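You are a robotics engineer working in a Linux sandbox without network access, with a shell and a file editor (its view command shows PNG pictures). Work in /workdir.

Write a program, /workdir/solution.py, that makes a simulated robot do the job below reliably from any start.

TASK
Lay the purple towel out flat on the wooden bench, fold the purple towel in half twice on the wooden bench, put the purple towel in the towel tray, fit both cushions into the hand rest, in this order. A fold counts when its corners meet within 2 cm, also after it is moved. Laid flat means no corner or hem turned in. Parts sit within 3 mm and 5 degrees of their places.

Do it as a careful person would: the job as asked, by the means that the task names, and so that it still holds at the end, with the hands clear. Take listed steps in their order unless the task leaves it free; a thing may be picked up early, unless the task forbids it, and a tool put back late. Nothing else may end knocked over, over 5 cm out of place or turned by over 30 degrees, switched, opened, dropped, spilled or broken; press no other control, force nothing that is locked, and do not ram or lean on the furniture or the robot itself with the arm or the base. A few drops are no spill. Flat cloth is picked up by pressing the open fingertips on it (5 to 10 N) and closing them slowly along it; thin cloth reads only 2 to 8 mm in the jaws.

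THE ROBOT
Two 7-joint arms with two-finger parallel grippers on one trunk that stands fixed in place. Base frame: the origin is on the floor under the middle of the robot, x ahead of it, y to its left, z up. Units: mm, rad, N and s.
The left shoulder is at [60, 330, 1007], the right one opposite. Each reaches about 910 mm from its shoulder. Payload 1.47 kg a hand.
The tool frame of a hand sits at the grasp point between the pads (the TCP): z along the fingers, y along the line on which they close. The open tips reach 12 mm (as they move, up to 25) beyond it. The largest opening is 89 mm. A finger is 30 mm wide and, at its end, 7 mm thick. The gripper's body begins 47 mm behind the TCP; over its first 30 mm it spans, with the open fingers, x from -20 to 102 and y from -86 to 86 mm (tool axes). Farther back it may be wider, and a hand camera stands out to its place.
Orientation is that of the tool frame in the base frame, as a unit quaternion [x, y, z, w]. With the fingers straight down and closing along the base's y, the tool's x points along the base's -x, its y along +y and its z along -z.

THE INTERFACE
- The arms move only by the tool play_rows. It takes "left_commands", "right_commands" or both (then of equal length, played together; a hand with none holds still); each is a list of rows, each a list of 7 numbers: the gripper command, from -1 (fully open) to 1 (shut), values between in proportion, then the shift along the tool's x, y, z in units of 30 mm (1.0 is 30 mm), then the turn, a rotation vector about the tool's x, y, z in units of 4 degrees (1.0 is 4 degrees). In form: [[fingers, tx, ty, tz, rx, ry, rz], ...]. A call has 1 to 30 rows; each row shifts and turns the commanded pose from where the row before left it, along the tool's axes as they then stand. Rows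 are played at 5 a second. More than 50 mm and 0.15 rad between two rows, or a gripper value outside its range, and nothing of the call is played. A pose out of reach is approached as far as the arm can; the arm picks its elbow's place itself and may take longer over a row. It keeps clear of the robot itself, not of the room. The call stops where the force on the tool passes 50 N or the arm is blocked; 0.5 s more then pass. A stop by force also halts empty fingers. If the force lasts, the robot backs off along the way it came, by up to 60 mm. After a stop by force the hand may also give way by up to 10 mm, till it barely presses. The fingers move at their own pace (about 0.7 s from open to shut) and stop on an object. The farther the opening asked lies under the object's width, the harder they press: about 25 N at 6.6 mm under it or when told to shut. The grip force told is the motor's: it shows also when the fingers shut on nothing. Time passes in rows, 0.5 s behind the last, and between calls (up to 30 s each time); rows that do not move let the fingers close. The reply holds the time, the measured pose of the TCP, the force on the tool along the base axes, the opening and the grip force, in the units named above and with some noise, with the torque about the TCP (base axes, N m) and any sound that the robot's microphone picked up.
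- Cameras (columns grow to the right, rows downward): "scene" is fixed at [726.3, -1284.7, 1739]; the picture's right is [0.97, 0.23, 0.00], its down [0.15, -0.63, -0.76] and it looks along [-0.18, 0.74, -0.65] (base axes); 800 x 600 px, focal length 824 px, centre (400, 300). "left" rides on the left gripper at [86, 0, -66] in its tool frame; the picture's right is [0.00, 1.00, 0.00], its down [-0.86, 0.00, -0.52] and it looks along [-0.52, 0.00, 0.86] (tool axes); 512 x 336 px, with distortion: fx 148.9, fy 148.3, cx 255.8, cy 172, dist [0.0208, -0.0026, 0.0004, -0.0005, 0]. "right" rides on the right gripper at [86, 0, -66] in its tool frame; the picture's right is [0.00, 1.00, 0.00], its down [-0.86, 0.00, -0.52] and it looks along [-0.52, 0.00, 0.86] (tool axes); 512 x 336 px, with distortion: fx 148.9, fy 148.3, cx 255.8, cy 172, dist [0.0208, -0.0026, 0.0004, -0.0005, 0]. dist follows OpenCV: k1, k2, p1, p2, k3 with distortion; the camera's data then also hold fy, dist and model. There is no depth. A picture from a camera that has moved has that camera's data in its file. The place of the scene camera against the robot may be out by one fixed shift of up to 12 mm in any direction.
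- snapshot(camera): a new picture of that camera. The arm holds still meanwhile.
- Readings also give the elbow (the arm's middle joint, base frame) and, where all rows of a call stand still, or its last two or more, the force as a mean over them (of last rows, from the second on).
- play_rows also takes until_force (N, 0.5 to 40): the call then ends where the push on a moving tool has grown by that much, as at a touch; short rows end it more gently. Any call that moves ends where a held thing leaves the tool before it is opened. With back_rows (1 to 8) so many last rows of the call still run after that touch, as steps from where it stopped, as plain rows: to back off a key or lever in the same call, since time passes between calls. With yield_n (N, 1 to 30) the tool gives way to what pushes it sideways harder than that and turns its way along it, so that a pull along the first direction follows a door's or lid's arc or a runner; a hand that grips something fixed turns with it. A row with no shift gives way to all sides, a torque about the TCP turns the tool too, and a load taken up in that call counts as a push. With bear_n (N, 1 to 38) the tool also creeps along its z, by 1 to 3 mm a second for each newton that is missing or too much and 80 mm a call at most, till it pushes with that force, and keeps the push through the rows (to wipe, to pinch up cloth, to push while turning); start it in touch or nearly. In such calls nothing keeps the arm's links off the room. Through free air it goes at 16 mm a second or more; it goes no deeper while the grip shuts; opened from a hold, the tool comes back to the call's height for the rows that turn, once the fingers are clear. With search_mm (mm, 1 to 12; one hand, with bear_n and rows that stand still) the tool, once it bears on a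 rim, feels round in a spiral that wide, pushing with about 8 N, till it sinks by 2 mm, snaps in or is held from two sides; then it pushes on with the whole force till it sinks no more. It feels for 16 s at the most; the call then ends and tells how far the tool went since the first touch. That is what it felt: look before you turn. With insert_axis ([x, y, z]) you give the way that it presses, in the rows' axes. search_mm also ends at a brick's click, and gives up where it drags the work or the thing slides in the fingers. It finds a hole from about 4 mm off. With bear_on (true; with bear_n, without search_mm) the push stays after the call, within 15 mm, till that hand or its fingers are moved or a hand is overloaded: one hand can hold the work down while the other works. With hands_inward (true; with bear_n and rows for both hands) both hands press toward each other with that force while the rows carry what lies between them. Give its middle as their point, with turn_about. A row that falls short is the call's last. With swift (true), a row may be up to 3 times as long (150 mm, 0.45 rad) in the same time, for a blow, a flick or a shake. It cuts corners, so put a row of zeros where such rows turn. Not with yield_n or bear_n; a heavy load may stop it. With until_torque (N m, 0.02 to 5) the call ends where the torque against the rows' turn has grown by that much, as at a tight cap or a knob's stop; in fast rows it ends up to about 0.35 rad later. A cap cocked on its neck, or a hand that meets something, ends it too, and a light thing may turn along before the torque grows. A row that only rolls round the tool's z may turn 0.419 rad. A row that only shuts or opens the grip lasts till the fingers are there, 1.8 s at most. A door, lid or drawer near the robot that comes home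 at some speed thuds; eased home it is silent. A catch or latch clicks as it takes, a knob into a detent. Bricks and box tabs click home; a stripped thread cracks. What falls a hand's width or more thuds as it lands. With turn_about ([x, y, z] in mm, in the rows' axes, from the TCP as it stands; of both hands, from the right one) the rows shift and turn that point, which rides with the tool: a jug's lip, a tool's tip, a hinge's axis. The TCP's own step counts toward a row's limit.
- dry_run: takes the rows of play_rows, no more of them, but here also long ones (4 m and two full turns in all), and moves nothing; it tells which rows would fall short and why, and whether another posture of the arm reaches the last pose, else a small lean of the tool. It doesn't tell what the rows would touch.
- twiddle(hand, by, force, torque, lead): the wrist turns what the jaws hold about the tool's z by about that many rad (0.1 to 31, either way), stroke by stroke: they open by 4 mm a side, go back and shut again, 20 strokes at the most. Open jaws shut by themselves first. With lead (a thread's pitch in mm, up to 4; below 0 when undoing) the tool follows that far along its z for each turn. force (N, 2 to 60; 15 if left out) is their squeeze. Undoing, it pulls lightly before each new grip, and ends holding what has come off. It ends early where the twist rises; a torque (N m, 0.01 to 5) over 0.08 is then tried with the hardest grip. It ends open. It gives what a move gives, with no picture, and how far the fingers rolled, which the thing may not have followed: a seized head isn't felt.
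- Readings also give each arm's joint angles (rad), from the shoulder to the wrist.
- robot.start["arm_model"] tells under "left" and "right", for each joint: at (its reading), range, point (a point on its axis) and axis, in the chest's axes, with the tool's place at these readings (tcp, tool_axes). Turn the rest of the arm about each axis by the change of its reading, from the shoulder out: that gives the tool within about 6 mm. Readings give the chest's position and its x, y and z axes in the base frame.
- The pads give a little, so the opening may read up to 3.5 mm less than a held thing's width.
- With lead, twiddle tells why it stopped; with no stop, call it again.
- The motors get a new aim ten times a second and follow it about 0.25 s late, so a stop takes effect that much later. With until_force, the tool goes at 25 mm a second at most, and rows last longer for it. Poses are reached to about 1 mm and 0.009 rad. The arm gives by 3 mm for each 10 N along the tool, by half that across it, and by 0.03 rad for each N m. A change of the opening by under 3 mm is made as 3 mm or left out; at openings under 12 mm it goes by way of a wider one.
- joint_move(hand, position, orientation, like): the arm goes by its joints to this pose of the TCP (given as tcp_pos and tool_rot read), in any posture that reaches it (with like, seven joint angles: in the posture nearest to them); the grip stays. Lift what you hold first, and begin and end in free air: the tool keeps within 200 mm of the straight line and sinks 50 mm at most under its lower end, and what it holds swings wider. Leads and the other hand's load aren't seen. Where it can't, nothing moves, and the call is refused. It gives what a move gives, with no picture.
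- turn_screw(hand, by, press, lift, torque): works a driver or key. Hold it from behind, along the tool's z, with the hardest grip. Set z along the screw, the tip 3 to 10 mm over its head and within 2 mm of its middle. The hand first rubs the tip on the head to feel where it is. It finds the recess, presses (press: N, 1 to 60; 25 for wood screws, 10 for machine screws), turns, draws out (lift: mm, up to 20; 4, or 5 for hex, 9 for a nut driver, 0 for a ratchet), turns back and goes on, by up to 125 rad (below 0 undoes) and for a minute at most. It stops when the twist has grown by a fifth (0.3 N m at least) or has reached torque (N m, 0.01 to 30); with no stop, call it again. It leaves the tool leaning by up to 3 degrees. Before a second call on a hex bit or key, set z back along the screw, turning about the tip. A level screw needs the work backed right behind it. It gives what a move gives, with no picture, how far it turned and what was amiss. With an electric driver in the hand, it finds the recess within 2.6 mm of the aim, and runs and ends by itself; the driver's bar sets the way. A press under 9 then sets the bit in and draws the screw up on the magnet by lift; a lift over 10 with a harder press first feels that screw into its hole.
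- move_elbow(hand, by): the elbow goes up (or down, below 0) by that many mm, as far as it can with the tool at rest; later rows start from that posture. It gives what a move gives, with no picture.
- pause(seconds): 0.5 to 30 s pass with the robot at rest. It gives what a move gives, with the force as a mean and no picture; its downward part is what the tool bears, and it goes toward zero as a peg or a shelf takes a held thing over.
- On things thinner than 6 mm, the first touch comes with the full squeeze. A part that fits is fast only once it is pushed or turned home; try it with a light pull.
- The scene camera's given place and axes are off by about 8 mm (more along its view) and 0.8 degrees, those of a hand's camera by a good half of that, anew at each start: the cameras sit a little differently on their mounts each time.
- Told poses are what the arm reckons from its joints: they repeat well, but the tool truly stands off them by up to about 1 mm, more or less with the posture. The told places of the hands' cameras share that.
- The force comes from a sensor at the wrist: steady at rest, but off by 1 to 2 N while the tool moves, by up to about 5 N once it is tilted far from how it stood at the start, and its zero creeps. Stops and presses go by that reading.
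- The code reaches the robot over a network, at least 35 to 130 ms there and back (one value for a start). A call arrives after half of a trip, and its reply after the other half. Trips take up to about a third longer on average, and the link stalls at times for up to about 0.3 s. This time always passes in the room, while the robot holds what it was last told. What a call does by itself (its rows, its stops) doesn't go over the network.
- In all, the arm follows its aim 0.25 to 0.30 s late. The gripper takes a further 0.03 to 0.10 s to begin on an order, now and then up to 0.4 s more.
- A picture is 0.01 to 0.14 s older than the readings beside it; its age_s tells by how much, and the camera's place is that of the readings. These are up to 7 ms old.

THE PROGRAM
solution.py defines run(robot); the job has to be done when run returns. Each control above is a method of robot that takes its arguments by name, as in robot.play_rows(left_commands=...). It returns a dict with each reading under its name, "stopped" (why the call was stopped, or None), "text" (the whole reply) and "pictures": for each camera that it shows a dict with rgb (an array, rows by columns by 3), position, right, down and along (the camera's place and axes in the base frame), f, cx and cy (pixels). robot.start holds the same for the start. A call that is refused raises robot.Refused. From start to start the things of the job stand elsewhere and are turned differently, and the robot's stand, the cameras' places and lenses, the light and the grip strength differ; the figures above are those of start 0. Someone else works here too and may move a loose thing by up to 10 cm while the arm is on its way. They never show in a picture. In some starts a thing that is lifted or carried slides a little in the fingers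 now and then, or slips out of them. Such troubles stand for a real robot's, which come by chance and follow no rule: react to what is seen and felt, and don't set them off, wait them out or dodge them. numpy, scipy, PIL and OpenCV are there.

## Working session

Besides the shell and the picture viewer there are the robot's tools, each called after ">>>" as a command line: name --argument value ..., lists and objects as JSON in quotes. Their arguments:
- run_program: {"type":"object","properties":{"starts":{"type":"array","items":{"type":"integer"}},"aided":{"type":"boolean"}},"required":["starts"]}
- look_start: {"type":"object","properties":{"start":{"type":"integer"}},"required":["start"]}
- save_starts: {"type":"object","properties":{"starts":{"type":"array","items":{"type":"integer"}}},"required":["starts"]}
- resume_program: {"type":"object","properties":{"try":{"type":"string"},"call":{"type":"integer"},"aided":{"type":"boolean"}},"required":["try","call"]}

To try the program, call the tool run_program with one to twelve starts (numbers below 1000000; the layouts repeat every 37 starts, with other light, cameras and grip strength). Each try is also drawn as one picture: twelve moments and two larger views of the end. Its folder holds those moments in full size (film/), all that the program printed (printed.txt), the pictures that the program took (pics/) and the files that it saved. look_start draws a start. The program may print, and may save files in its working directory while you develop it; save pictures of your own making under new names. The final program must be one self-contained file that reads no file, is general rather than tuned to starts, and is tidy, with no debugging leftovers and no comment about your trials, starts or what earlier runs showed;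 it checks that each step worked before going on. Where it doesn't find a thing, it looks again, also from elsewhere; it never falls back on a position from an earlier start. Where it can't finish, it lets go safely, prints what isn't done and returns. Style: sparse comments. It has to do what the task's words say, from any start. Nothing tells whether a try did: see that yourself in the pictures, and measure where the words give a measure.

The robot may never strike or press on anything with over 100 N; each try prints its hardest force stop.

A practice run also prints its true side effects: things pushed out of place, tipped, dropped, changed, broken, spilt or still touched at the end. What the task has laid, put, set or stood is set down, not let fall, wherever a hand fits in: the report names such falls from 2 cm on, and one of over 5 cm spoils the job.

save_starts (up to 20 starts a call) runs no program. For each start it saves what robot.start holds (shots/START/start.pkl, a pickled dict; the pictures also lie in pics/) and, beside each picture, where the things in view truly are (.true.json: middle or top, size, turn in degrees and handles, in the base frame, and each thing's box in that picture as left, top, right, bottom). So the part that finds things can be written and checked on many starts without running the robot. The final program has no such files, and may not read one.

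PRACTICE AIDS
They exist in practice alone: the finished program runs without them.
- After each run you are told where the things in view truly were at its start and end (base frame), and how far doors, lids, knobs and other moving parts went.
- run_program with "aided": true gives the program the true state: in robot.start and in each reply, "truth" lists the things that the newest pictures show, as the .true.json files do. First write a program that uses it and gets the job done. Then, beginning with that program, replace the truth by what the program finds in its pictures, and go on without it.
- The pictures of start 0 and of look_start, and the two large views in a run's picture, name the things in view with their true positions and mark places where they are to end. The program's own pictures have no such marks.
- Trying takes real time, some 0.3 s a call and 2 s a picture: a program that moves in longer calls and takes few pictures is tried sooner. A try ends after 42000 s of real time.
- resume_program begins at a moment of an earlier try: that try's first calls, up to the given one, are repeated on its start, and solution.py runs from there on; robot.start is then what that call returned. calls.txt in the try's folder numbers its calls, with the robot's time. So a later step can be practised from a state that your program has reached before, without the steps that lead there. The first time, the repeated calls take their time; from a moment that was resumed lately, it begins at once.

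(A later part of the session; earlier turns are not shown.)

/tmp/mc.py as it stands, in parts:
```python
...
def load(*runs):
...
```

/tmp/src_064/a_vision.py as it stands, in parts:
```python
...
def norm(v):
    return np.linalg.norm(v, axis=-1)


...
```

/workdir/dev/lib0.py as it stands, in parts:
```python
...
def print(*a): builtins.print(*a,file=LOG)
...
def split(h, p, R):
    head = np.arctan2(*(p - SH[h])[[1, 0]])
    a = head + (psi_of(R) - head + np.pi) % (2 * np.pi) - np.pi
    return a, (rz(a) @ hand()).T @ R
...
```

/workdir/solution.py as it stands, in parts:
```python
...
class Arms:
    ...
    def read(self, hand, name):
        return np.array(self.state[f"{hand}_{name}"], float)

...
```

>>> run_program --starts '[112,113,114,115,116,117,118,119,120,121,122,123]'

```text
start 112: the program ran to its end; ended at 357 s after 184 calls; force stops 0; side effects: none; picture: runs/064_start112/film.png
truly, at the start (base frame, mm): purple towel middle [413.0, 267.0, 762.0], its own corners [[329.0, 320.0, 743.0], [416.0, 212.0, 743.0], [530.0, 240.0, 745.0], [360.0, 344.0, 752.0]], 25% lying open; wooden bench top [680.0, -95.0, 740.0], turned 90.0 degrees; mani tray top [450.0, -440.0, 744.0], turned -90.0 degrees; hand rest middle [736.0, -410.0, 769.0], turned -88.0 degrees; cushion middle [633.0, -411.0, 756.0], turned -85.0 degrees; cushion middle [645.0, -542.0, 756.0], turned 93.0 degrees; towel tray middle [450.0, -440.0, 751.0], turned -90.0 degrees
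truly, at the end (base frame, mm): purple towel middle [448.0, -431.0, 758.0], its own corners [[342.0, -374.0, 759.0], [347.0, -376.0, 753.0], [356.0, -370.0, 747.0], [358.0, -377.0, 767.0]], 26% lying open; wooden bench top [680.0, -95.0, 740.0], turned 90.0 degrees; mani tray top [450.0, -440.0, 744.0], turned -90.0 degrees; hand rest middle [735.0, -408.0, 769.0], turned -91.0 degrees; cushion middle [734.0, -453.0, 806.0], turned -91.0 degrees; cushion middle [735.0, -363.0, 806.0], turned 89.0 degrees; towel tray middle [450.0, -440.0, 751.0], turned -90.0 degrees

start 113: the program ran to its end; ended at 342 s after 174 calls; force stops 0; side effects: none; picture: runs/064_start113/film.png
truly, at the start (base frame, mm): purple towel middle [420.0, 318.0, 762.0], its own corners [[331.0, 366.0, 743.0], [422.0, 261.0, 743.0], [531.0, 306.0, 743.0], [385.0, 465.0, 744.0]], 28% lying open; wooden bench top [680.0, 5.0, 740.0], turned 90.0 degrees; mani tray top [451.0, -358.0, 744.0], turned -92.0 degrees; hand rest middle [789.0, -379.0, 769.0], turned -10.0 degrees; cushion middle [656.0, -258.0, 756.0], turned -87.0 degrees; cushion middle [633.0, -360.0, 756.0], turned -90.0 degrees; towel tray middle [451.0, -358.0, 751.0], turned -92.0 degrees
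truly, at the end (base frame, mm): purple towel middle [447.0, -350.0, 757.0], its own corners [[348.0, -279.0, 758.0], [356.0, -280.0, 753.0], [365.0, -280.0, 747.0], [365.0, -287.0, 768.0]], 25% lying open; wooden bench top [680.0, 5.0, 740.0], turned 90.0 degrees; mani tray top [451.0, -358.0, 744.0], turned -92.0 degrees; hand rest middle [789.0, -379.0, 769.0], turned -10.0 degrees; cushion middle [834.0, -386.0, 806.0], turned 170.0 degrees; cushion middle [744.0, -371.0, 806.0], turned -9.0 degrees; towel tray middle [451.0, -358.0, 751.0], turned -92.0 degrees

start 114: the program ran to its end; ended at 690 s after 342 calls; force stops 0; side effects: none; picture: runs/064_start114/film.png
truly, at the start (base frame, mm): purple towel middle [473.0, 315.0, 763.0], its own corners [[389.0, 372.0, 743.0], [473.0, 262.0, 743.0], [588.0, 283.0, 743.0], [430.0, 395.0, 749.0]], 25% lying open; wooden bench top [630.0, -45.0, 740.0], turned 90.0 degrees; mani tray top [404.0, -391.0, 744.0], turned -93.0 degrees; hand rest middle [698.0, -374.0, 769.0], turned -96.0 degrees; cushion middle [596.0, -316.0, 756.0], turned -84.0 degrees; cushion middle [589.0, -460.0, 756.0], turned -90.0 degrees; towel tray middle [404.0, -391.0, 751.0], turned -93.0 degrees
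truly, at the end (base frame, mm): purple towel middle [405.0, -386.0, 759.0], its own corners [[321.0, -309.0, 754.0], [318.0, -310.0, 765.0], [328.0, -319.0, 768.0], [324.0, -309.0, 747.0]], 24% lying open; wooden bench top [630.0, -45.0, 740.0], turned 90.0 degrees; mani tray top [404.0, -391.0, 744.0], turned -93.0 degrees; hand rest middle [698.0, -374.0, 769.0], turned -96.0 degrees; cushion middle [693.0, -419.0, 806.0], turned -96.0 degrees; cushion middle [703.0, -329.0, 806.0], turned 84.0 degrees; towel tray middle [404.0, -391.0, 751.0], turned -93.0 degrees

start 115: the program ran to its end; ended at 343 s after 197 calls; force stops 0; side effects: none; picture: runs/064_start115/film.png
truly, at the start (base frame, mm): purple towel middle [471.0, 96.0, 762.0], its own corners [[378.0, 136.0, 743.0], [474.0, 37.0, 743.0], [587.0, 61.0, 743.0], [430.0, 242.0, 744.0]], 29% lying open; wooden bench top [680.0, -195.0, 740.0], turned 90.0 degrees; mani tray top [464.0, -558.0, 744.0], turned -90.0 degrees; hand rest middle [750.0, -472.0, 769.0], turned -101.0 degrees; cushion middle [645.0, -480.0, 756.0], turned -90.0 degrees; cushion middle [643.0, -588.0, 756.0], turned -89.0 degrees; towel tray middle [464.0, -558.0, 751.0], turned -90.0 degrees
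truly, at the end (base frame, mm): purple towel middle [461.0, -549.0, 758.0], its own corners [[357.0, -490.0, 759.0], [361.0, -491.0, 753.0], [370.0, -489.0, 747.0], [371.0, -496.0, 766.0]], 25% lying open; wooden bench top [680.0, -195.0, 740.0], turned 90.0 degrees; mani tray top [464.0, -558.0, 744.0], turned -90.0 degrees; hand rest middle [803.0, -523.0, 769.0], turned -101.0 degrees; cushion middle [794.0, -569.0, 806.0], turned -101.0 degrees; cushion middle [813.0, -478.0, 806.0], turned -101.0 degrees; towel tray middle [464.0, -558.0, 751.0], turned -90.0 degrees

start 116: the program ran to its end; ended at 2050 s after 1010 calls; force stops 0; side effects: none; picture: runs/064_start116/film.png
truly, at the start (base frame, mm): purple towel middle [466.0, 211.0, 763.0], its own corners [[390.0, 277.0, 743.0], [458.0, 157.0, 743.0], [575.0, 159.0, 743.0], [430.0, 295.0, 751.0]], 25% lying open; wooden bench top [630.0, -95.0, 740.0], turned 90.0 degrees; mani tray top [399.0, -451.0, 744.0], turned -93.0 degrees; hand rest middle [722.0, -516.0, 769.0], turned 95.0 degrees; cushion middle [617.0, -421.0, 756.0], turned -72.0 degrees; cushion middle [602.0, -539.0, 756.0], turned 31.0 degrees; towel tray middle [399.0, -451.0, 751.0], turned -93.0 degrees
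truly, at the end (base frame, mm): purple towel middle [398.0, -445.0, 758.0], its own corners [[313.0, -370.0, 753.0], [311.0, -370.0, 758.0], [323.0, -379.0, 771.0], [314.0, -371.0, 747.0]], 24% lying open; wooden bench top [630.0, -95.0, 740.0], turned 90.0 degrees; mani tray top [399.0, -451.0, 744.0], turned -93.0 degrees; hand rest middle [722.0, -516.0, 769.0], turned 95.0 degrees; cushion middle [717.0, -470.0, 806.0], turned -85.0 degrees; cushion middle [726.0, -562.0, 806.0], turned -84.0 degrees; towel tray middle [399.0, -451.0, 751.0], turned -93.0 degrees

start 117: the program ran to its end; ended at 1045 s after 503 calls; force stops 0; side effects: none; picture: runs/064_start117/film.png
truly, at the start (base frame, mm): purple towel middle [505.0, 283.0, 761.0], its own corners [[425.0, 347.0, 743.0], [492.0, 228.0, 743.0], [610.0, 222.0, 743.0], [519.0, 432.0, 743.0]], 29% lying open; wooden bench top [730.0, -95.0, 740.0], turned 90.0 degrees; mani tray top [504.0, -473.0, 744.0], turned -92.0 degrees; hand rest middle [846.0, -408.0, 769.0], turned 37.0 degrees; cushion middle [692.0, -368.0, 756.0], turned -80.0 degrees; cushion middle [693.0, -515.0, 756.0], turned -84.0 degrees; towel tray middle [504.0, -473.0, 751.0], turned -92.0 degrees
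truly, at the end (base frame, mm): purple towel middle [500.0, -475.0, 757.0], its own corners [[419.0, -406.0, 768.0], [416.0, -401.0, 751.0], [412.0, -407.0, 755.0], [406.0, -404.0, 767.0]], 27% lying open; wooden bench top [730.0, -95.0, 740.0], turned 90.0 degrees; mani tray top [504.0, -473.0, 744.0], turned -92.0 degrees; hand rest middle [846.0, -408.0, 769.0], turned 37.0 degrees; cushion middle [882.0, -382.0, 806.0], turned 37.0 degrees; cushion middle [810.0, -436.0, 806.0], turned 37.0 degrees; towel tray middle [504.0, -473.0, 751.0], turned -92.0 degrees

start 118: the program ran to its end; ended at 1110 s after 528 calls; force stops 0; side effects: none; picture: runs/064_start118/film.png
truly, at the start (base frame, mm): purple towel middle [423.0, 315.0, 762.0], its own corners [[350.0, 386.0, 743.0], [408.0, 260.0, 743.0], [524.0, 248.0, 743.0], [435.0, 466.0, 744.0]], 29% lying open; wooden bench top [680.0, -45.0, 740.0], turned 90.0 degrees; mani tray top [450.0, -390.0, 744.0], turned -90.0 degrees; hand rest middle [794.0, -465.0, 769.0], turned -100.0 degrees; cushion middle [648.0, -340.0, 756.0], turned -101.0 degrees; cushion middle [658.0, -460.0, 756.0], turned -90.0 degrees; towel tray middle [450.0, -390.0, 751.0], turned -90.0 degrees
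truly, at the end (base frame, mm): purple towel middle [444.0, -385.0, 758.0], its own corners [[359.0, -325.0, 770.0], [356.0, -317.0, 747.0], [347.0, -321.0, 753.0], [346.0, -318.0, 762.0]], 25% lying open; wooden bench top [680.0, -45.0, 740.0], turned 90.0 degrees; mani tray top [450.0, -390.0, 744.0], turned -90.0 degrees; hand rest middle [794.0, -465.0, 769.0], turned -100.0 degrees; cushion middle [785.0, -512.0, 806.0], turned -100.0 degrees; cushion middle [802.0, -420.0, 806.0], turned -100.0 degrees; towel tray middle [450.0, -390.0, 751.0], turned -90.0 degrees

start 119: the program ran to its end; ended at 322 s after 173 calls; force stops 0; side effects: none; picture: runs/064_start119/film.png
truly, at the start (base frame, mm): purple towel middle [506.0, 202.0, 762.0], its own corners [[414.0, 247.0, 743.0], [509.0, 147.0, 743.0], [621.0, 186.0, 745.0], [474.0, 353.0, 744.0]], 28% lying open; wooden bench top [680.0, -95.0, 740.0], turned 90.0 degrees; mani tray top [450.0, -440.0, 744.0], turned -90.0 degrees; hand rest middle [756.0, -482.0, 769.0], turned 88.0 degrees; cushion middle [650.0, -383.0, 756.0], turned 55.0 degrees; cushion middle [648.0, -523.0, 756.0], turned 79.0 degrees; towel tray middle [450.0, -440.0, 751.0], turned -90.0 degrees
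truly, at the end (base frame, mm): purple towel middle [445.0, -437.0, 757.0], its own corners [[347.0, -370.0, 759.0], [350.0, -370.0, 753.0], [357.0, -368.0, 747.0], [363.0, -373.0, 768.0]], 26% lying open; wooden bench top [680.0, -95.0, 740.0], turned 90.0 degrees; mani tray top [450.0, -440.0, 744.0], turned -90.0 degrees; hand rest middle [756.0, -482.0, 769.0], turned 88.0 degrees; cushion middle [758.0, -436.0, 806.0], turned 88.0 degrees; cushion middle [754.0, -529.0, 806.0], turned 88.0 degrees; towel tray middle [450.0, -440.0, 751.0], turned -90.0 degrees

start 120: the program ran to its end; ended at 359 s after 191 calls; force stops 0; side effects: none; picture: runs/064_start120/film.png
truly, at the start (base frame, mm): purple towel middle [481.0, 165.0, 761.0], its own corners [[418.0, 242.0, 743.0], [457.0, 109.0, 743.0], [576.0, 90.0, 743.0], [512.0, 314.0, 744.0]], 29% lying open; wooden bench top [730.0, -145.0, 740.0], turned 90.0 degrees; mani tray top [487.0, -515.0, 744.0], turned -93.0 degrees; hand rest middle [836.0, -424.0, 769.0], turned -178.0 degrees; cushion middle [689.0, -468.0, 756.0], turned -87.0 degrees; cushion middle [698.0, -580.0, 756.0], turned 22.0 degrees; towel tray middle [487.0, -515.0, 751.0], turned -93.0 degrees
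truly, at the end (base frame, mm): purple towel middle [482.0, -505.0, 758.0], its own corners [[376.0, -448.0, 760.0], [380.0, -450.0, 754.0], [388.0, -448.0, 747.0], [394.0, -451.0, 767.0]], 25% lying open; wooden bench top [730.0, -145.0, 740.0], turned 90.0 degrees; mani tray top [487.0, -515.0, 744.0], turned -93.0 degrees; hand rest middle [828.0, -421.0, 769.0], turned -177.0 degrees; cushion middle [782.0, -423.0, 806.0], turned -177.0 degrees; cushion middle [873.0, -418.0, 806.0], turned 3.0 degrees; towel tray middle [487.0, -515.0, 751.0], turned -93.0 degrees

start 121: the program ran to its end; ended at 366 s after 185 calls; force stops 0; side effects: none; picture: runs/064_start121/film.png
truly, at the start (base frame, mm): purple towel middle [433.0, 198.0, 763.0], its own corners [[352.0, 258.0, 743.0], [432.0, 145.0, 743.0], [546.0, 176.0, 746.0], [390.0, 277.0, 750.0]], 25% lying open; wooden bench top [680.0, -145.0, 740.0], turned 90.0 degrees; mani tray top [466.0, -504.0, 744.0], turned -90.0 degrees; hand rest middle [757.0, -530.0, 769.0], turned -100.0 degrees; cushion middle [653.0, -440.0, 756.0], turned -87.0 degrees; cushion middle [655.0, -569.0, 756.0], turned -87.0 degrees; towel tray middle [466.0, -504.0, 751.0], turned -90.0 degrees
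truly, at the end (base frame, mm): purple towel middle [457.0, -507.0, 756.0], its own corners [[364.0, -436.0, 760.0], [364.0, -440.0, 754.0], [367.0, -448.0, 747.0], [380.0, -436.0, 767.0]], 26% lying open; wooden bench top [680.0, -145.0, 740.0], turned 90.0 degrees; mani tray top [466.0, -504.0, 744.0], turned -90.0 degrees; hand rest middle [754.0, -530.0, 769.0], turned -98.0 degrees; cushion middle [747.0, -576.0, 806.0], turned -98.0 degrees; cushion middle [761.0, -484.0, 806.0], turned -98.0 degrees; towel tray middle [466.0, -504.0, 751.0], turned -90.0 degrees

start 122: the program ran to its end; ended at 1727 s after 849 calls; force stops 0; side effects: none; picture: runs/064_start122/film.png
truly, at the start (base frame, mm): purple towel middle [439.0, 193.0, 762.0], its own corners [[368.0, 262.0, 743.0], [425.0, 138.0, 743.0], [544.0, 135.0, 744.0], [440.0, 340.0, 743.0]], 28% lying open; wooden bench top [630.0, -145.0, 740.0], turned 90.0 degrees; mani tray top [403.0, -486.0, 744.0], turned -93.0 degrees; hand rest middle [744.0, -446.0, 769.0], turned -132.0 degrees; cushion middle [592.0, -412.0, 756.0], turned -83.0 degrees; cushion middle [601.0, -537.0, 756.0], turned -88.0 degrees; towel tray middle [403.0, -486.0, 751.0], turned -93.0 degrees
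truly, at the end (base frame, mm): purple towel middle [401.0, -483.0, 758.0], its own corners [[304.0, -417.0, 759.0], [311.0, -418.0, 752.0], [317.0, -416.0, 747.0], [318.0, -420.0, 768.0]], 26% lying open; wooden bench top [630.0, -145.0, 740.0], turned 90.0 degrees; mani tray top [403.0, -486.0, 744.0], turned -93.0 degrees; hand rest middle [744.0, -446.0, 769.0], turned -132.0 degrees; cushion middle [713.0, -481.0, 806.0], turned 48.0 degrees; cushion middle [775.0, -411.0, 806.0], turned 48.0 degrees; towel tray middle [403.0, -486.0, 751.0], turned -93.0 degrees

start 123: the program ran to its end; ended at 337 s after 165 calls; force stops 0; side effects: none; picture: runs/064_start123/film.png
truly, at the start (base frame, mm): purple towel middle [409.0, 280.0, 763.0], its own corners [[319.0, 326.0, 743.0], [415.0, 227.0, 743.0], [528.0, 258.0, 743.0], [356.0, 355.0, 748.0]], 25% lying open; wooden bench top [630.0, -45.0, 740.0], turned 90.0 degrees; mani tray top [398.0, -410.0, 744.0], turned -96.0 degrees; hand rest middle [728.0, -335.0, 769.0], turned -54.0 degrees; cushion middle [595.0, -330.0, 756.0], turned -90.0 degrees; cushion middle [603.0, -497.0, 756.0], turned -94.0 degrees; towel tray middle [398.0, -410.0, 751.0], turned -96.0 degrees
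truly, at the end (base frame, mm): purple towel middle [391.0, -402.0, 758.0], its own corners [[305.0, -327.0, 760.0], [306.0, -331.0, 755.0], [310.0, -326.0, 747.0], [322.0, -330.0, 767.0]], 25% lying open; wooden bench top [630.0, -45.0, 740.0], turned 90.0 degrees; mani tray top [398.0, -410.0, 744.0], turned -96.0 degrees; hand rest middle [724.0, -335.0, 769.0], turned -56.0 degrees; cushion middle [697.0, -297.0, 806.0], turned 124.0 degrees; cushion middle [749.0, -373.0, 806.0], turned -56.0 degrees; towel tray middle [398.0, -410.0, 751.0], turned -96.0 degrees
```

```bash
cd /workdir; cat > /tmp/j64.py <<'E'
import numpy as np
from numpy.linalg import norm
R={
112:([[342,-374,759],[347,-376,753],[356,-370,747],[358,-377,767]],(735,-408,-91),[(734,-453,-91),(735,-363,89)]),
113:([[348,-279,758],[356,-280,753],[365,-280,747],[365,-287,768]],(789,-379,-10),[(834,-386,170),(744,-371,-9)]),
114:([[321,-309,754],[318,-310,765],[328,-319,768],[324,-309,747]],(698,-374,-96),[(693,-419,-96),(703,-329,84)]),
115:([[357,-490,759],[361,-491,753],[370,-489,747],[371,-496,766]],(803,-523,-101),[(794,-569,-101),(813,-478,-101)]),
116:([[313,-370,753],[311,-370,758],[323,-379,771],[314,-371,747]],(722,-516,95),[(717,-470,-85),(726,-562,-84)]),
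117:([[419,-406,768],[416,-401,751],[412,-407,755],[406,-404,767]],(846,-408,37),[(882,-382,37),(810,-436,37)]),
118:([[359,-325,770],[356,-317,747],[347,-321,753],[346,-318,762]],(794,-465,-100),[(785,-512,-100),(802,-420,-100)]),
119:([[347,-370,759],[350,-370,753],[357,-368,747],[363,-373,768]],(756,-482,88),[(758,-436,88),(754,-529,88)]),
120:([[376,-448,760],[380,-450,754],[388,-448,747],[394,-451,767]],(828,-421,-177),[(782,-423,-177),(873,-418,3)]),
121:([[364,-436,760],[364,-440,754],[367,-448,747],[380,-436,767]],(754,-530,-98),[(747,-576,-98),(761,-484,-98)]),
122:([[304,-417,759],[311,-418,752],[317,-416,747],[318,-420,768]],(744,-446,-132),[(713,-481,48),(775,-411,48)]),
123:([[305,-327,760],[306,-331,755],[310,-326,747],[322,-330,767]],(724,-335,-56),[(697,-297,124),(749,-373,-56)])}
for s,(C,r,cs) in R.items():
    C=np.array(C,float); Q=C[:,:2]
    a=np.radians(r[2]); u=np.array([np.cos(a),np.sin(a)]); v=np.array([-u[1],u[0]])
    print(s,'horiz %.1f'%norm(Q[:,None]-Q,axis=2).max(),'3D %.1f'%norm(C[:,None]-C,axis=2).max(),[(round(float((np.array(c[:2])-r[:2])@u),1),round(float((np.array(c[:2])-r[:2])@v),1),(c[2]-r[2]+90)%180-90) for c in cs])
E
python3 /tmp/j64.py; for d in runs/064_start*; do echo $d $(wc -c < $d/printed.txt) $(grep -c 'left the tool' $d/calls.txt); cat $d/printed.txt; done; ls runs/064_start115; head -5 runs/064_start115/calls.txt | cut -c1-200
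```

```text
112 horiz 16.3 3D 21.3 [(45.0, -0.2, 0), (-45.0, -0.8, 0)]
113 horiz 18.8 3D 22.1 [(45.5, 0.9, 0), (-45.7, 0.1, 1)]
114 horiz 13.5 3D 23.6 [(45.3, -0.3, 0), (-45.3, 0.3, 0)]
115 horiz 15.2 3D 20.3 [(46.9, -0.1, 0), (-46.1, 1.2, 0)]
116 horiz 15.0 3D 26.9 [(46.3, 1.0, 0), (-46.2, 0.0, 1)]
117 horiz 13.2 3D 19.1 [(44.4, -0.9, 0), (-45.6, -0.7, 0)]
118 horiz 14.8 3D 24.5 [(47.8, -0.7, 0), (-45.7, 0.1, 0)]
119 horiz 16.3 3D 22.4 [(46.0, -0.4, 0), (-47.0, 0.4, 0)]
120 horiz 18.2 3D 21.1 [(46.0, -0.4, 0), (-45.1, -0.6, 0)]
121 horiz 17.7 3D 26.7 [(46.5, -0.5, 0), (-46.5, 0.5, 0)]
122 horiz 14.3 3D 21.4 [(46.8, 0.4, 0), (-46.8, -0.4, 0)]
123 horiz 17.3 3D 23.7 [(-46.6, -1.1, 0), (45.5, -0.5, 0)]
runs/064_start112 0 0
runs/064_start113 0 0
runs/064_start114 0 0
runs/064_start115 0 0
runs/064_start116 0 0
runs/064_start117 0 0
runs/064_start118 0 0
runs/064_start119 0 0
runs/064_start120 0 0
runs/064_start121 0 0
runs/064_start122 0 0
runs/064_start123 0 0
calls.txt
film
film.png
pics
printed.txt
solution.py
1 2.0 s joint_move
2 8.0 s play_rows
3 9.1 s joint_move
4 9.2 s snapshot
5 11.4 s play_rows
```

View /workdir/runs/064_start115/film.png

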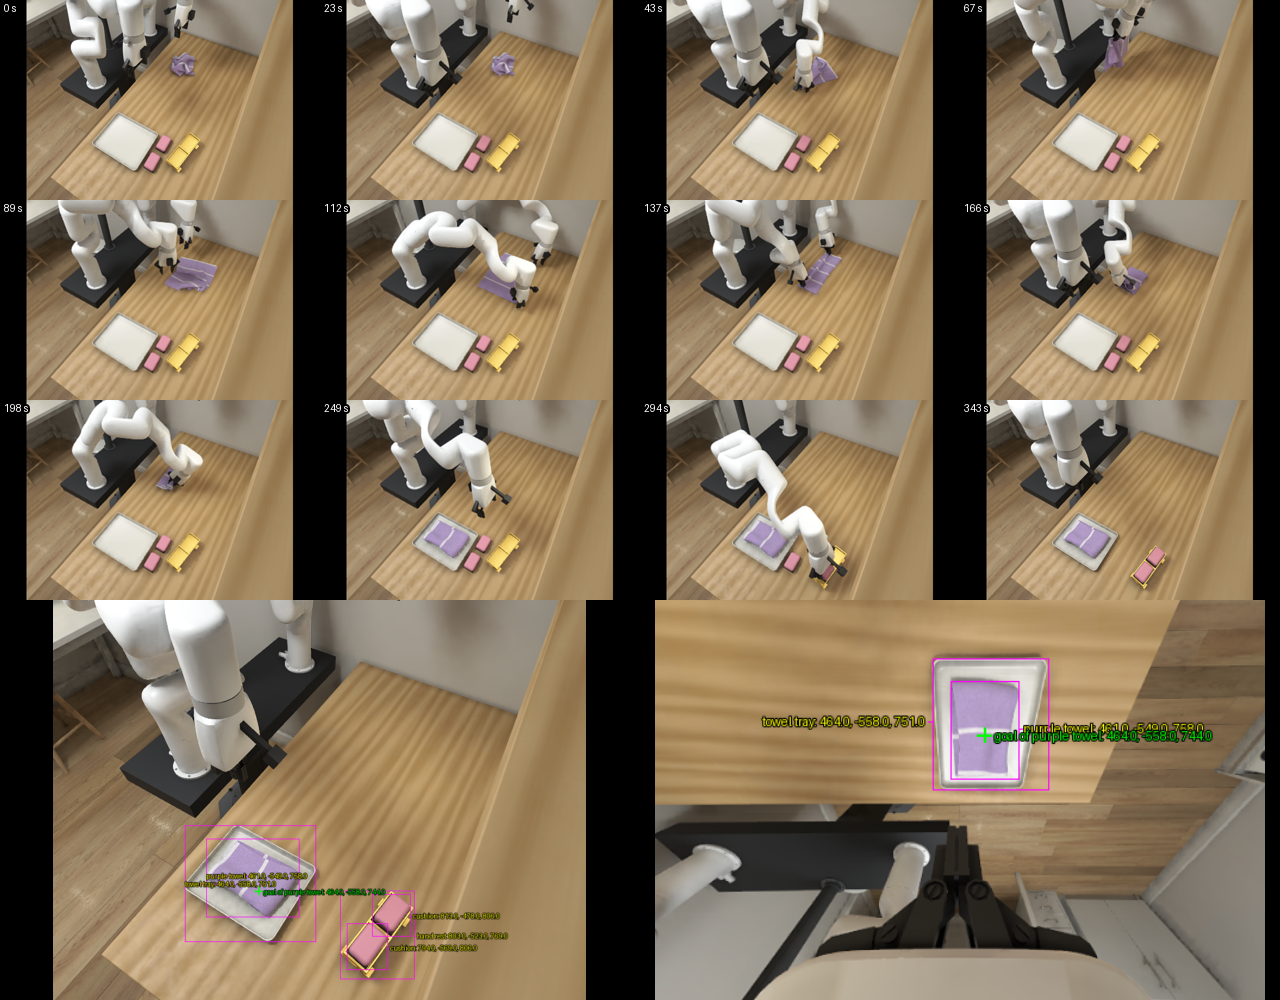

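View /workdir/runs/064_start116/film.png

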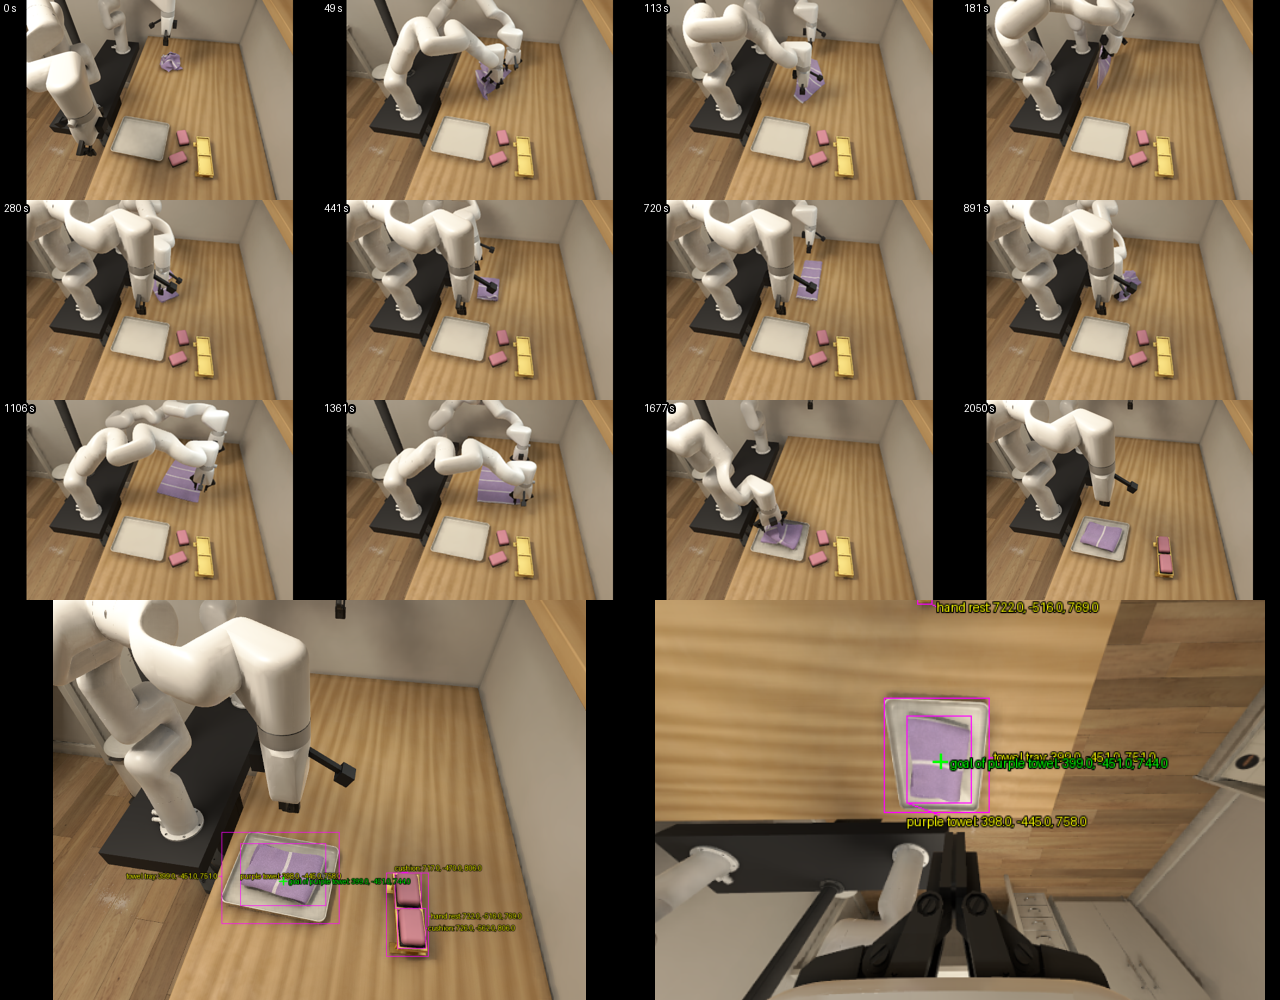

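```bash
cd /workdir; cat /tmp/r1.py; timeout 550 python3 /tmp/r1.py 064 2>&1 | cut -c1-200 | tail -120
```

```text
import sys,glob,json,os,pickle
from PIL import Image
src=open('/workdir/solution.py').read() if len(sys.argv)<3 or sys.argv[2]!='old' else open('/tmp/solution_044.py').read()
exec(src)
np.set_printoptions(precision=0,suppress=True,legacy='1.25')
def pic(f):
    p=json.load(open(f[:-4]+'.json')); p['rgb']=np.array(Image.open(f).convert('RGB')); return p
OUT=[]
for d in sorted(glob.glob('/workdir/runs/%s*'%sys.argv[1])):
    mount={h:calibrate(pic(d+'/pics/000_%s.png'%h)) for h in HANDS}
    fs=sorted(glob.glob(d+'/pics/*.png'),key=lambda f:int(os.path.basename(f).split('_')[0]))[3:]
    line=[];stage=0;tray=None;corners=None;towel=None;over=0;aims=0;last=None
    for f in fs[1:]:
        p=pic(f); hand='left' if 'left' in f else 'right'; v=View(p,mount[hand]); z=p['position'][2]-740; n=os.path.basename(f)[:-4]
        X=-np.array(p['down'])*0.8558-np.array(p['along'])*0.5173; Z=-np.array(p['down'])*0.5173+np.array(p['along'])*0.8558
        if z>345:
            if stage: line.append('\n   ')
            stage=0; towel=towel_in(v,745,tray); line.append('.')
            if towel: corners=towel.quad()[0]
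        elif z>270 and hand=='left':
            towel=towel_in(v,750 if stage==1 else 760,tray); c,stray=towel.quad(); sides=norm(c-np.roll(c,-1,0))
            ok=towel.shaped(*SHAPES[min(stage,2)]) is not None
            line.append('L%d%s'%(stage,'' if ok else '!%s s%.0f a%.2f'%(sides,stray,towel.area/np.prod(SHAPES[min(stage,2)][0])))); corners=c
        elif z>270:
            t=tray_in(v,740)
            if t: tray=t
            last=v
        elif abs(z-152)<4 and Z[2]<-.999:
            turn=bearing(X); cam=np.array(p['position'][:2]); nl,nr,fr,fl=corners
            if hand=='right' and cam[1]<-200 and abs(wrap(turn-125))<3 and tray.gap(cam)<10:
                outs=ray(wrap(tray.turn,180)+np.array([180,90])); plan=Plan(v,cam-90,cam+90,760,.5)
                o,t=stack_in(plan,cam,outs); fa=np.subtract(*layer_ends(plan,cam,outs,0,t[1]-25))
                ok=norm((o-t)/(19,14))<=1 and fa<=19
                line.append('T%s f%.0f%s[%s]'%(o-t,fa,'' if ok else '!',n)); stage=3; OUT.append((d,n,'T',p,mount[hand],cam,outs,ok))
            elif stage==2 or (stage==1 and line[-1].startswith(('L1','b'))):
                stage=2; mate=cam-28*ray(turn); outs=np.array([unit(nr-nl),-unit(fl-nl)])
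                o,t=stack_in(Plan(v,mate-90,mate+90,760,.5),mate,outs); ok=norm((o-np.minimum(t,(-over,0)))/(18,25))<=1
                line.append('F2%s%s%s'%(o-t,o-(-over,0),'' if ok else '![%s]'%n)); OUT.append((d,n,'F2',p,mount[hand],mate,outs,ok))
            else:
                stage=1; hem=unit(fr-fl)*SIDE[hand]; outs=np.array([-hem,unit(nl-fl if hand=='left' else nr-fr)])
                o,t=stack_in(Plan(v,cam-90,cam+90,750,.5),cam,outs); ok=norm((o-np.minimum(t,0))/(19,17))<=1
                if hand=='right': over=max(o[0],0)
                line.append('F1%s%s%s%s'%(hand[0],o-t,o,'' if ok else '![%s]'%n)); OUT.append((d,n,'F1'+hand[0],p,mount[hand],cam,outs,ok))
        elif hand=='left': line.append('b' if stage else 'a')
    print(d[-3:],' '.join(line).replace('. ','.').replace('. ','.').replace('.]',']'))
pickle.dump(OUT,open('/tmp/checks_%s.pkl'%sys.argv[1],'wb'))
112 ....a a F1l[0.0][-6.8] F1r[0.1][5.2] L1 b F2[13.6][14.-4] 
    .L0![205.136.196.144] s5 a0.26 T[17.4] f14[141_right] T[14.6] f13[152_right] 
    .
113 ....a a a F1l[0.0][-6.2] F1r[0.2][8.8] L1 b F2[13.6][14.-1] 
    .L0![204.137.195.140] s5 a0.25 T[20.6] f16![149_right] T[16.8] f14![160_right] 
    .
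114 .........a a F1l[8.0][ 0.-1] F1r[0.3][3.2] L1 b F2[15.7][12.-4] 
    .L0![205.142.190.144] s7 a0.25 T[24.6] f20![232_right] 
    ....a a F1l[4.0][ 0.-1] F1r[0.0][ 2.10] L1 b F2[14.0][10.-6] L2 T[14.8] f12[341_right] 
    .
115 ....a a F1l[0.0][-8.2] F1r[0.0][6.8] L1 b F2[13.6][12.-4] 
    .L0![203.137.195.141] s4 a0.25 T[16.8] f14![149_right] T[14.10] f12![160_right] 
    .
116 .......a a a F1l[8.0][ 3.-2] F1r[0.0][10.4] L1 b F2[12.7][20.-2]![156_left] 
    .....a a F1l[0.0][-6.-0] F1r[0.8][ 8.-0] L1 b F2[12.0][12.-8] 
    .L0![203.136.199.144] s5 a0.26 T[16.9] f14![286_right] T[15.10] f14![297_right] 
    ......a a F1l[0.6][-4.2] F1r[0.4][4.0] L1 b F2[15.1][14.-2] L2 T[20.5] f19![444_right] T[18.6] f19![455_right] 
    ............a a F1l[0.4][-17. 6] F1r[0.1][17.0] L1 b F2[15.0][24.-1]![632_left] 
    .......a a F1l[0.0][-0.-1] F1r[0.4][ 4.-2] L1 b F2[27.0][2.2]![759_left] 
    .....a a a F1l[ 0.11][-12.-2] F1r[0.8][6.2] L1 b F2[2.1][ 4.-4] L2 T[14.10] f18![884_right] T[11.11] f17[895_right] 
    ......a a F1l[6.0][-0.4] F1r[0.0][8.3] L1 b F2[12.0][14.-5] L2 T[14.8] f11[1036_right] 
    .
117 ....a a F1l[0.0][-6.2] F1r[0.0][5.6] L1 b F2[14.0][10.-8] 
    .L0![204.136.195.142] s5 a0.25 T[18.0] f16[142_right] T[18.0] f16[154_right] 
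    .......a a F1l[5.0][0.4] F1r[0.0][2.4] L1 b F2[36.1][ 4.-9]![282_left] 
    ............a a F1l[0.0][ 1.-0] F1r[0.2][ 2.-0] L1 b F2[14.0][12.-5] L2 T[16.5] f16[498_right] T[14.6] f16[508_right] 
    .
118 ....a a F1l[0.0][-5.24]![094_left] 
    .....a a F1l[0.0][-8.-2] F1r[0.0][4.4] L1 b F2[14.7][16.0] 
    ...........a a F1l[0.1][-4.1] F1r[0.0][6.6] L1 b F2[14.0][18.-4]![387_left] 
    ......a a F1l[0.0][-5.1] F1r[0.0][10.8] L1 b F2[14.0][18.-5]![502_left] 
    .L0![208.140.195.140] s4 a0.25 T[16.6] f15[531_right] T[14.6] f14[541_right] 
    .
119 .....a a F1l[0.0][-5.-1] F1r[0.2][5.4] L1 b F2[12.0][ 9.-6] 
    .L0![201.137.194.140] s4 a0.25 T[18.3] f15[151_right] T[16.5] f14[162_right] 
    .
120 ....a a F1l[0.0][-6.8] F1r[0.0][8.5] L1 b F2[14.2][ 12.-10] 
    ..L0![202.135.195.142] s5 a0.25 T[20.2] f17![149_right] T[18.4] f14[160_right] 
    .
121 .....a a a F1l[12.0][-1.2] F1r[0.0][8.8] L1 b F2[10.1][10.-4] 
    .L0![197.136.197.142] s4 a0.25 T[17.0] f14[165_right] T[16.0] f14[176_right] 
    .
122 ....a a F1l[0.0][-8.3] F1r[0.0][7.5] L1 b F2[12.0][16.-8] 
    ..L0![203.135.197.143] s5 a0.25 T[16.8] f14![144_right] T[15.8] f14[155_right] 
    .....a F1l[2.0][-2.2] F1r[0.0][2.2] L1 b F2[15.8][18.-2]![253_left] 
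    ......a a F1l[0.0][-6.-2] F1r[0.0][8.6] L1 b F2[18.10][20.3]![372_left] 
    ....a a F1l[6.0][-2.5] F1r[0.0][6.6] L1 b F2[14.7][10.-5] L2 T[16.21] f16![481_right] 
    .......a a F1l[7.0][-1.2] F1r[0.0][1.0] L1 b F2[12.5][ 8.-4] L2 T[22.4] f19![633_right] T[20.4] f18![643_right] 
    .....a a F1l[0.0][-2.2] F1r[0.0][ 1.-0] L1 b F2[18.2][22.-5]![742_left] 
    .....a a F1l[0.0][-8.8] F1r[0.2][6.4] L1 b F2[12.1][ 18.-10]![839_left] L2 T[14.3] f13[865_right] 
    .
123 ....a a F1l[10.0][-2.-2] F1r[0.2][9.6] L1 b F2[12.0][14.-4] 
    .L0![200.135.198.144] s5 a0.26 T[16.2] f14[146_right] 
    .
```

```bash
cd /workdir; ls runs/064_start115/pics | grep png | tail -22 | tr '\n' ' '; echo; ls runs/064_start115/film; awk '$2>245 && $2<300' runs/064_start115/calls.txt | tr '\n' ';'
```

```text
111_left.png 116_left.png 121_right.png 123_right.png 125_left.png 145_right.png 147_right.png 149_right.png 156_right.png 158_right.png 160_right.png 164_right.png 166_right.png 169_right.png 184_right.png 187_right.png 189_right.png 192_right.png 205_right.png 211_right.png 214_right.png 226_right.png 
00_0s.png
01_23s.png
02_43s.png
03_67s.png
04_89s.png
05_112s.png
06_137s.png
07_166s.png
08_198s.png
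09_249s.png
10_294s.png
11_343s.png
134 248.7 s play_rows;135 248.7 s snapshot;136 251.3 s play_rows;137 251.4 s snapshot;138 253.7 s play_rows;139 254.5 s play_rows;140 254.6 s snapshot;141 256.8 s play_rows;142 259.1 s play_rows;143 260.3 s play_rows;144 261.7 s play_rows;145 263.7 s play_rows;146 266.7 s play_rows;147 268.0 s play_rows;148 270.3 s play_rows;149 273.1 s play_rows;150 274.1 s play_rows;151 275.3 s play_rows;152 276.5 s play_rows;153 277.4 s play_rows;154 277.5 s snapshot;155 279.0 s play_rows;156 279.1 s snapshot;157 281.6 s play_rows;158 281.7 s snapshot;159 283.1 s play_rows;160 284.6 s play_rows;161 284.7 s snapshot;162 286.1 s play_rows;163 288.5 s play_rows;164 290.2 s play_rows;165 291.6 s play_rows;166 294.0 s play_rows;167 296.1 s play_rows;168 299.1 s play_rows;
```

```bash
cd /workdir; python3 - <<'E'
import json,glob,numpy as np
from PIL import Image, ImageDraw
exec(open('solution.py').read())
d='runs/064_start115/pics/'
ns=['164','166','169','184','187','189']
W=Image.new('RGB',(512*3,336*2))
for i,n in enumerate(ns):
    im=Image.open(d+n+'_right.png').convert('RGB'); p=json.load(open(d+n+'_right.json'))
    ImageDraw.Draw(im).text((4,4),n+' '+str(np.round(p['position'])),fill=(255,0,0)); W.paste(im,(512*(i%3),336*(i//3)))
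W.save('/tmp/m115.png')
W=Image.new('RGB',(400*4,300*3))
for i,f in enumerate(sorted(glob.glob('runs/064_start*/film/11_*.png'))):
    im=Image.open(f).convert('RGB'); w,h=im.size; im=im.crop((w*0.15,h*0.4,w*0.75,h)).resize((400,300)); ImageDraw.Draw(im).text((4,4),f.split('/')[1],fill=(255,0,0)); W.paste(im,(400*(i%4),300*(i//4)))
W.save('/tmp/ends64.png')
E
cat src/i_cushions.py
```

```text
SEAT = REST[2] - 8.5
CARRY = SEAT + CUSHION[2] + 14


class Grip:
    """A way to move a level cushion: held across or lengthwise, the fingers leaning along their pads."""

    def __init__(self, top, places, lengthwise, lean, sides):
        self.top, self.places, self.lengthwise, self.lean, self.sides = top, list(places), lengthwise, lean, sides
        self.width = CUSHION[1 - lengthwise] - 4
        self.opening = min(self.width + 17, OPEN)
        self.offset = np.zeros(2)

    def pose(self, end, base=None, above=0.0):
        """The hand's pose at the first or the second place, with the cushion's base this high over the bench."""
        box = self.places[end]
        base = box.height - PAD_LEVEL if base is None else base
        turn = wrist_turn("right", box.middle, box.turn + 90 * self.lengthwise + self.sides[end], 360)
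        level = self.top + base + above + 16 + 9 * np.sin(np.radians(self.lean)) + self.offset[1]
        at = pose(raised(box.middle - ray(turn) * self.offset[0], level), turn, ray(turn) * self.lean)
        return shifted(at, -frame(at)[:, 2] * tip_length(self.width))

    def cost(self, others):
        half, tip = self.opening / 2, tip_length(self.opening)
        finger = ((15, 7, 0), (9, 14, 18), (9, 24, 48))
        hull = [(x * wide, half + out, tip - back) for wide, out, back in finger for x in (-1, 1)]
        hull = np.array(hull + [(-20, half + 42, -47), (20, half + 42, -47), (102, 25, -47), (-42, 40, -77)])
        hull = np.vstack([hull, hull * (1, -1, 1)])
        cost = self.lean + 15 * self.lengthwise
        for end, place in enumerate(self.places):
            at, high = self.pose(end), self.pose(end, CARRY)
            points = at[:3] + hull @ frame(at).T
            for box in others:
                if box is not place and box.height > place.height - 10:
                    cost += 5 * np.maximum(5 - box.gap(points[:, :2]), 0) @ (points[:, 2] < self.top + box.height + 10)
            twist = abs(high[3] - heading("right", high))
            cost += 40 * max(3 - slack("right", high), 0) + 0.03 * twist + 3 * max(twist - 125, 0)
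        return cost


class Fitter:
    """Seats the cushions in the hand rest."""

    def __init__(self, cell, tray):
        self.cell, self.tray = cell, tray
        self.rest = self.home = None
        self.seated = []

    def lying(self, view):
        """The cushions on top of the rest."""
        found = cushions_in(view, self.cell.top, SEAT)
        return [cushion_at(view, self.cell.top, box) for box in found if self.rest.gap(box.middle) < 5]

    def loose(self, view):
        """All that shows of cushions on the bench, and those of them that show whole."""
        cell, spots = self.cell, [self.rest.middle - (110, 0)] + OVERVIEWS
        while True:
            eye, shrink = view.place[:2], 1 - SEAT / (view.place[2] - cell.top - PAD_LEVEL)
            found = cushions_in(view, cell.top, 0)
            found = [box for box in found if self.rest.gap(eye + (box.middle - eye) * shrink) > 5]
            whole = [box for box in found if (np.abs(box.size - CUSHION[:2] - 3) < 11).all()]
            keep_pic("loose")  # dev
            if whole:
                return found, whole
            if not spots:
                raise Unfinished("no cushion is in sight that lies pad up")
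            view = cell.look("right", spots.pop(0), 300)

    def take(self, cushions, goal, others):
        """Picks up the cushion that is easiest to bring to the goal; gives the grip, or None if it holds nothing."""
        cell = self.cell
        ways = product(cushions, (0, 1), range(0, 46, 5), product((0, 180), repeat=2))
        grip = min((Grip(cell.top, (box, goal), *way) for box, *way in ways), key=lambda grip: grip.cost(others))
        note("grip", grip.lengthwise, grip.lean, grip.sides, round(grip.cost(others)))  # dev
        cell.jaws["right"] = OPEN
        cell.travel({"right": grip.pose(0, above=75)})
        seen = cushion_at(cell.picture("right"), cell.top, grip.places[0])
        keep_pic("hover")  # dev
        note("seen", seen.middle, round(seen.turn, 1), round(seen.fit, 2), grip.places[0].own(seen.middle))  # dev
        if seen.fit < 0.5:
            return None
        grip.places[0], cell.jaws["right"] = seen, grip.opening
        if cell.move({"right": grip.pose(0, above=45)}, 8) and cell.move({"right": grip.pose(0)}, until_force=8):
            cell.grip(["right"], grip.width - 12)
        note("closed")  # dev
        if self.holds(grip):
            # Leaning fingers push the cushion ahead a little as they shut.
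            grip.offset = np.array([grip.lean / 20 + 0.7 * grip.lengthwise, self.height(grip, 0)])
            cell.move({"right": grip.pose(0, CARRY)}, 25)
            return grip
        self.release(grip)

    def holds(self, grip):
        return -9 < self.cell.width("right") - grip.width < 3

    def release(self, grip):
        self.cell.grip(["right"], grip.width + 7)
        self.cell.shift(["right"], [0, 0, 30], 10)
        note("released")  # dev

    def lower(self, grip, end):
        """Carries the cushion over one of its places and down till it touches; gives its height over that place."""
        cell = self.cell
        cell.move({"right": [grip.pose(end, CARRY), grip.pose(end, above=24)]}, 25)
        note("above")  # dev
        if self.holds(grip):
            cell.move({"right": grip.pose(end, above=-9)}, 3, until_force=4)
        note("touch", round(self.height(grip, end), 1))  # dev
        note("touch")  # dev
        return self.height(grip, end)

    def height(self, grip, end):
        return self.cell.at("right")[2] - grip.pose(end)[2]

    def insert(self, grip):
        """Lowers the cushion into its pocket, feeling for it if it meets the rim; if that fails, takes it back."""
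        cell = self.cell
        if 3.5 < self.lower(grip, 1) < 20 and self.holds(grip):
            down = frame(cell.at("right")).T @ (0, 0, -1)
            cell.grip(["right"], *[cell.jaws["right"]] * 3, bear_n=9, search_mm=6, insert_axis=down.tolist())
            note("search", round(self.height(grip, 1), 1))  # dev
            note("search")  # dev
        if not -6 < self.height(grip, 1) < 5.5 and self.holds(grip):
            cell.move({"right": grip.pose(1, CARRY)}, 25)
            self.lower(grip, 0)
        self.release(grip)

    def sits(self, cushion, pockets):
        """Presses a cushion home with the shut fingers and feels from its height whether it is in."""
        if any(norm(cushion.middle - place) < 6 for place in self.seated):
            return True
        if all(norm(cushion.middle - pocket.middle) > 14 for pocket in pockets):
            return False
        cell, way = self.cell, heading("right", cushion.middle)
        for lean in range(0, 46, 5):
            edge = 15 * ray(-lean) * (lean > 0)
            home = cell.over(cushion.middle + ray(way) * edge[0], SEAT + CUSHION[2] - edge[1], way, ray(way) * lean)
            if slack("right", shifted(home, [0, 0, 30])) > 3:
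                break
        cell.jaws["right"] = 0
        cell.travel({"right": shifted(home, [0, 0, 25])})
        cell.move({"right": shifted(home, [0, 0, -12])}, 3, until_force=10)
        proud = cell.at("right")[2] - home[2] + 0.3 * cell.read("right", "contact_force")[2]
        note("proud", round(proud, 1), lean)  # dev
        note("pressed")  # dev
        cell.shift(["right"], [0, 0, 30], 15)
        if -8 < proud < 3:
            self.seated.append(cushion.middle)
        return -8 < proud < 3

    def fit(self):
        cell = self.cell
        for _ in range(12):
            rest, view = cell.locate(rest_in, "hand rest", REST[2] + 170, self.rest and self.rest.middle)
            self.rest = rest
            pockets = [Box(rest.middle + step * ray(rest.turn), rest.turn, POCKET, SEAT + PAD_LEVEL)
                       for step in (-POCKET_STEP, POCKET_STEP)]
            lying = self.lying(view)
            note("pockets", rest.middle, round(rest.turn, 1), round(rest.fit, 2), [(rest.own(f.middle), round(wrap(f.turn - rest.turn, 180), 1), round(f.fit, 2)) for f in lying])  # dev
            keep_pic("rest")  # dev
            others = lying + [self.tray, Box(rest.middle, rest.turn, REST[:2] + (0, 8), REST[2])]
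            astray = [cushion for cushion in lying if not self.sits(cushion, pockets)]
            if astray:
                grip = self.take(astray, self.home, others)
                if grip:
                    self.lower(grip, 1)
                    self.release(grip)
            elif len(lying) == 2:
                return
            else:
                free = [pocket for pocket in pockets if all(pocket.gap(cushion.middle) > 0 for cushion in lying)]
                farthest = max(free, key=lambda pocket: norm(pocket.middle - SHOULDER["right"][:2]))
                found, whole = self.loose(view)
                grip = self.take(whole, farthest, others + found)
                if grip:
                    self.home = grip.places[0]
                    self.insert(grip)
        raise Unfinished("a cushion would not go in")
```

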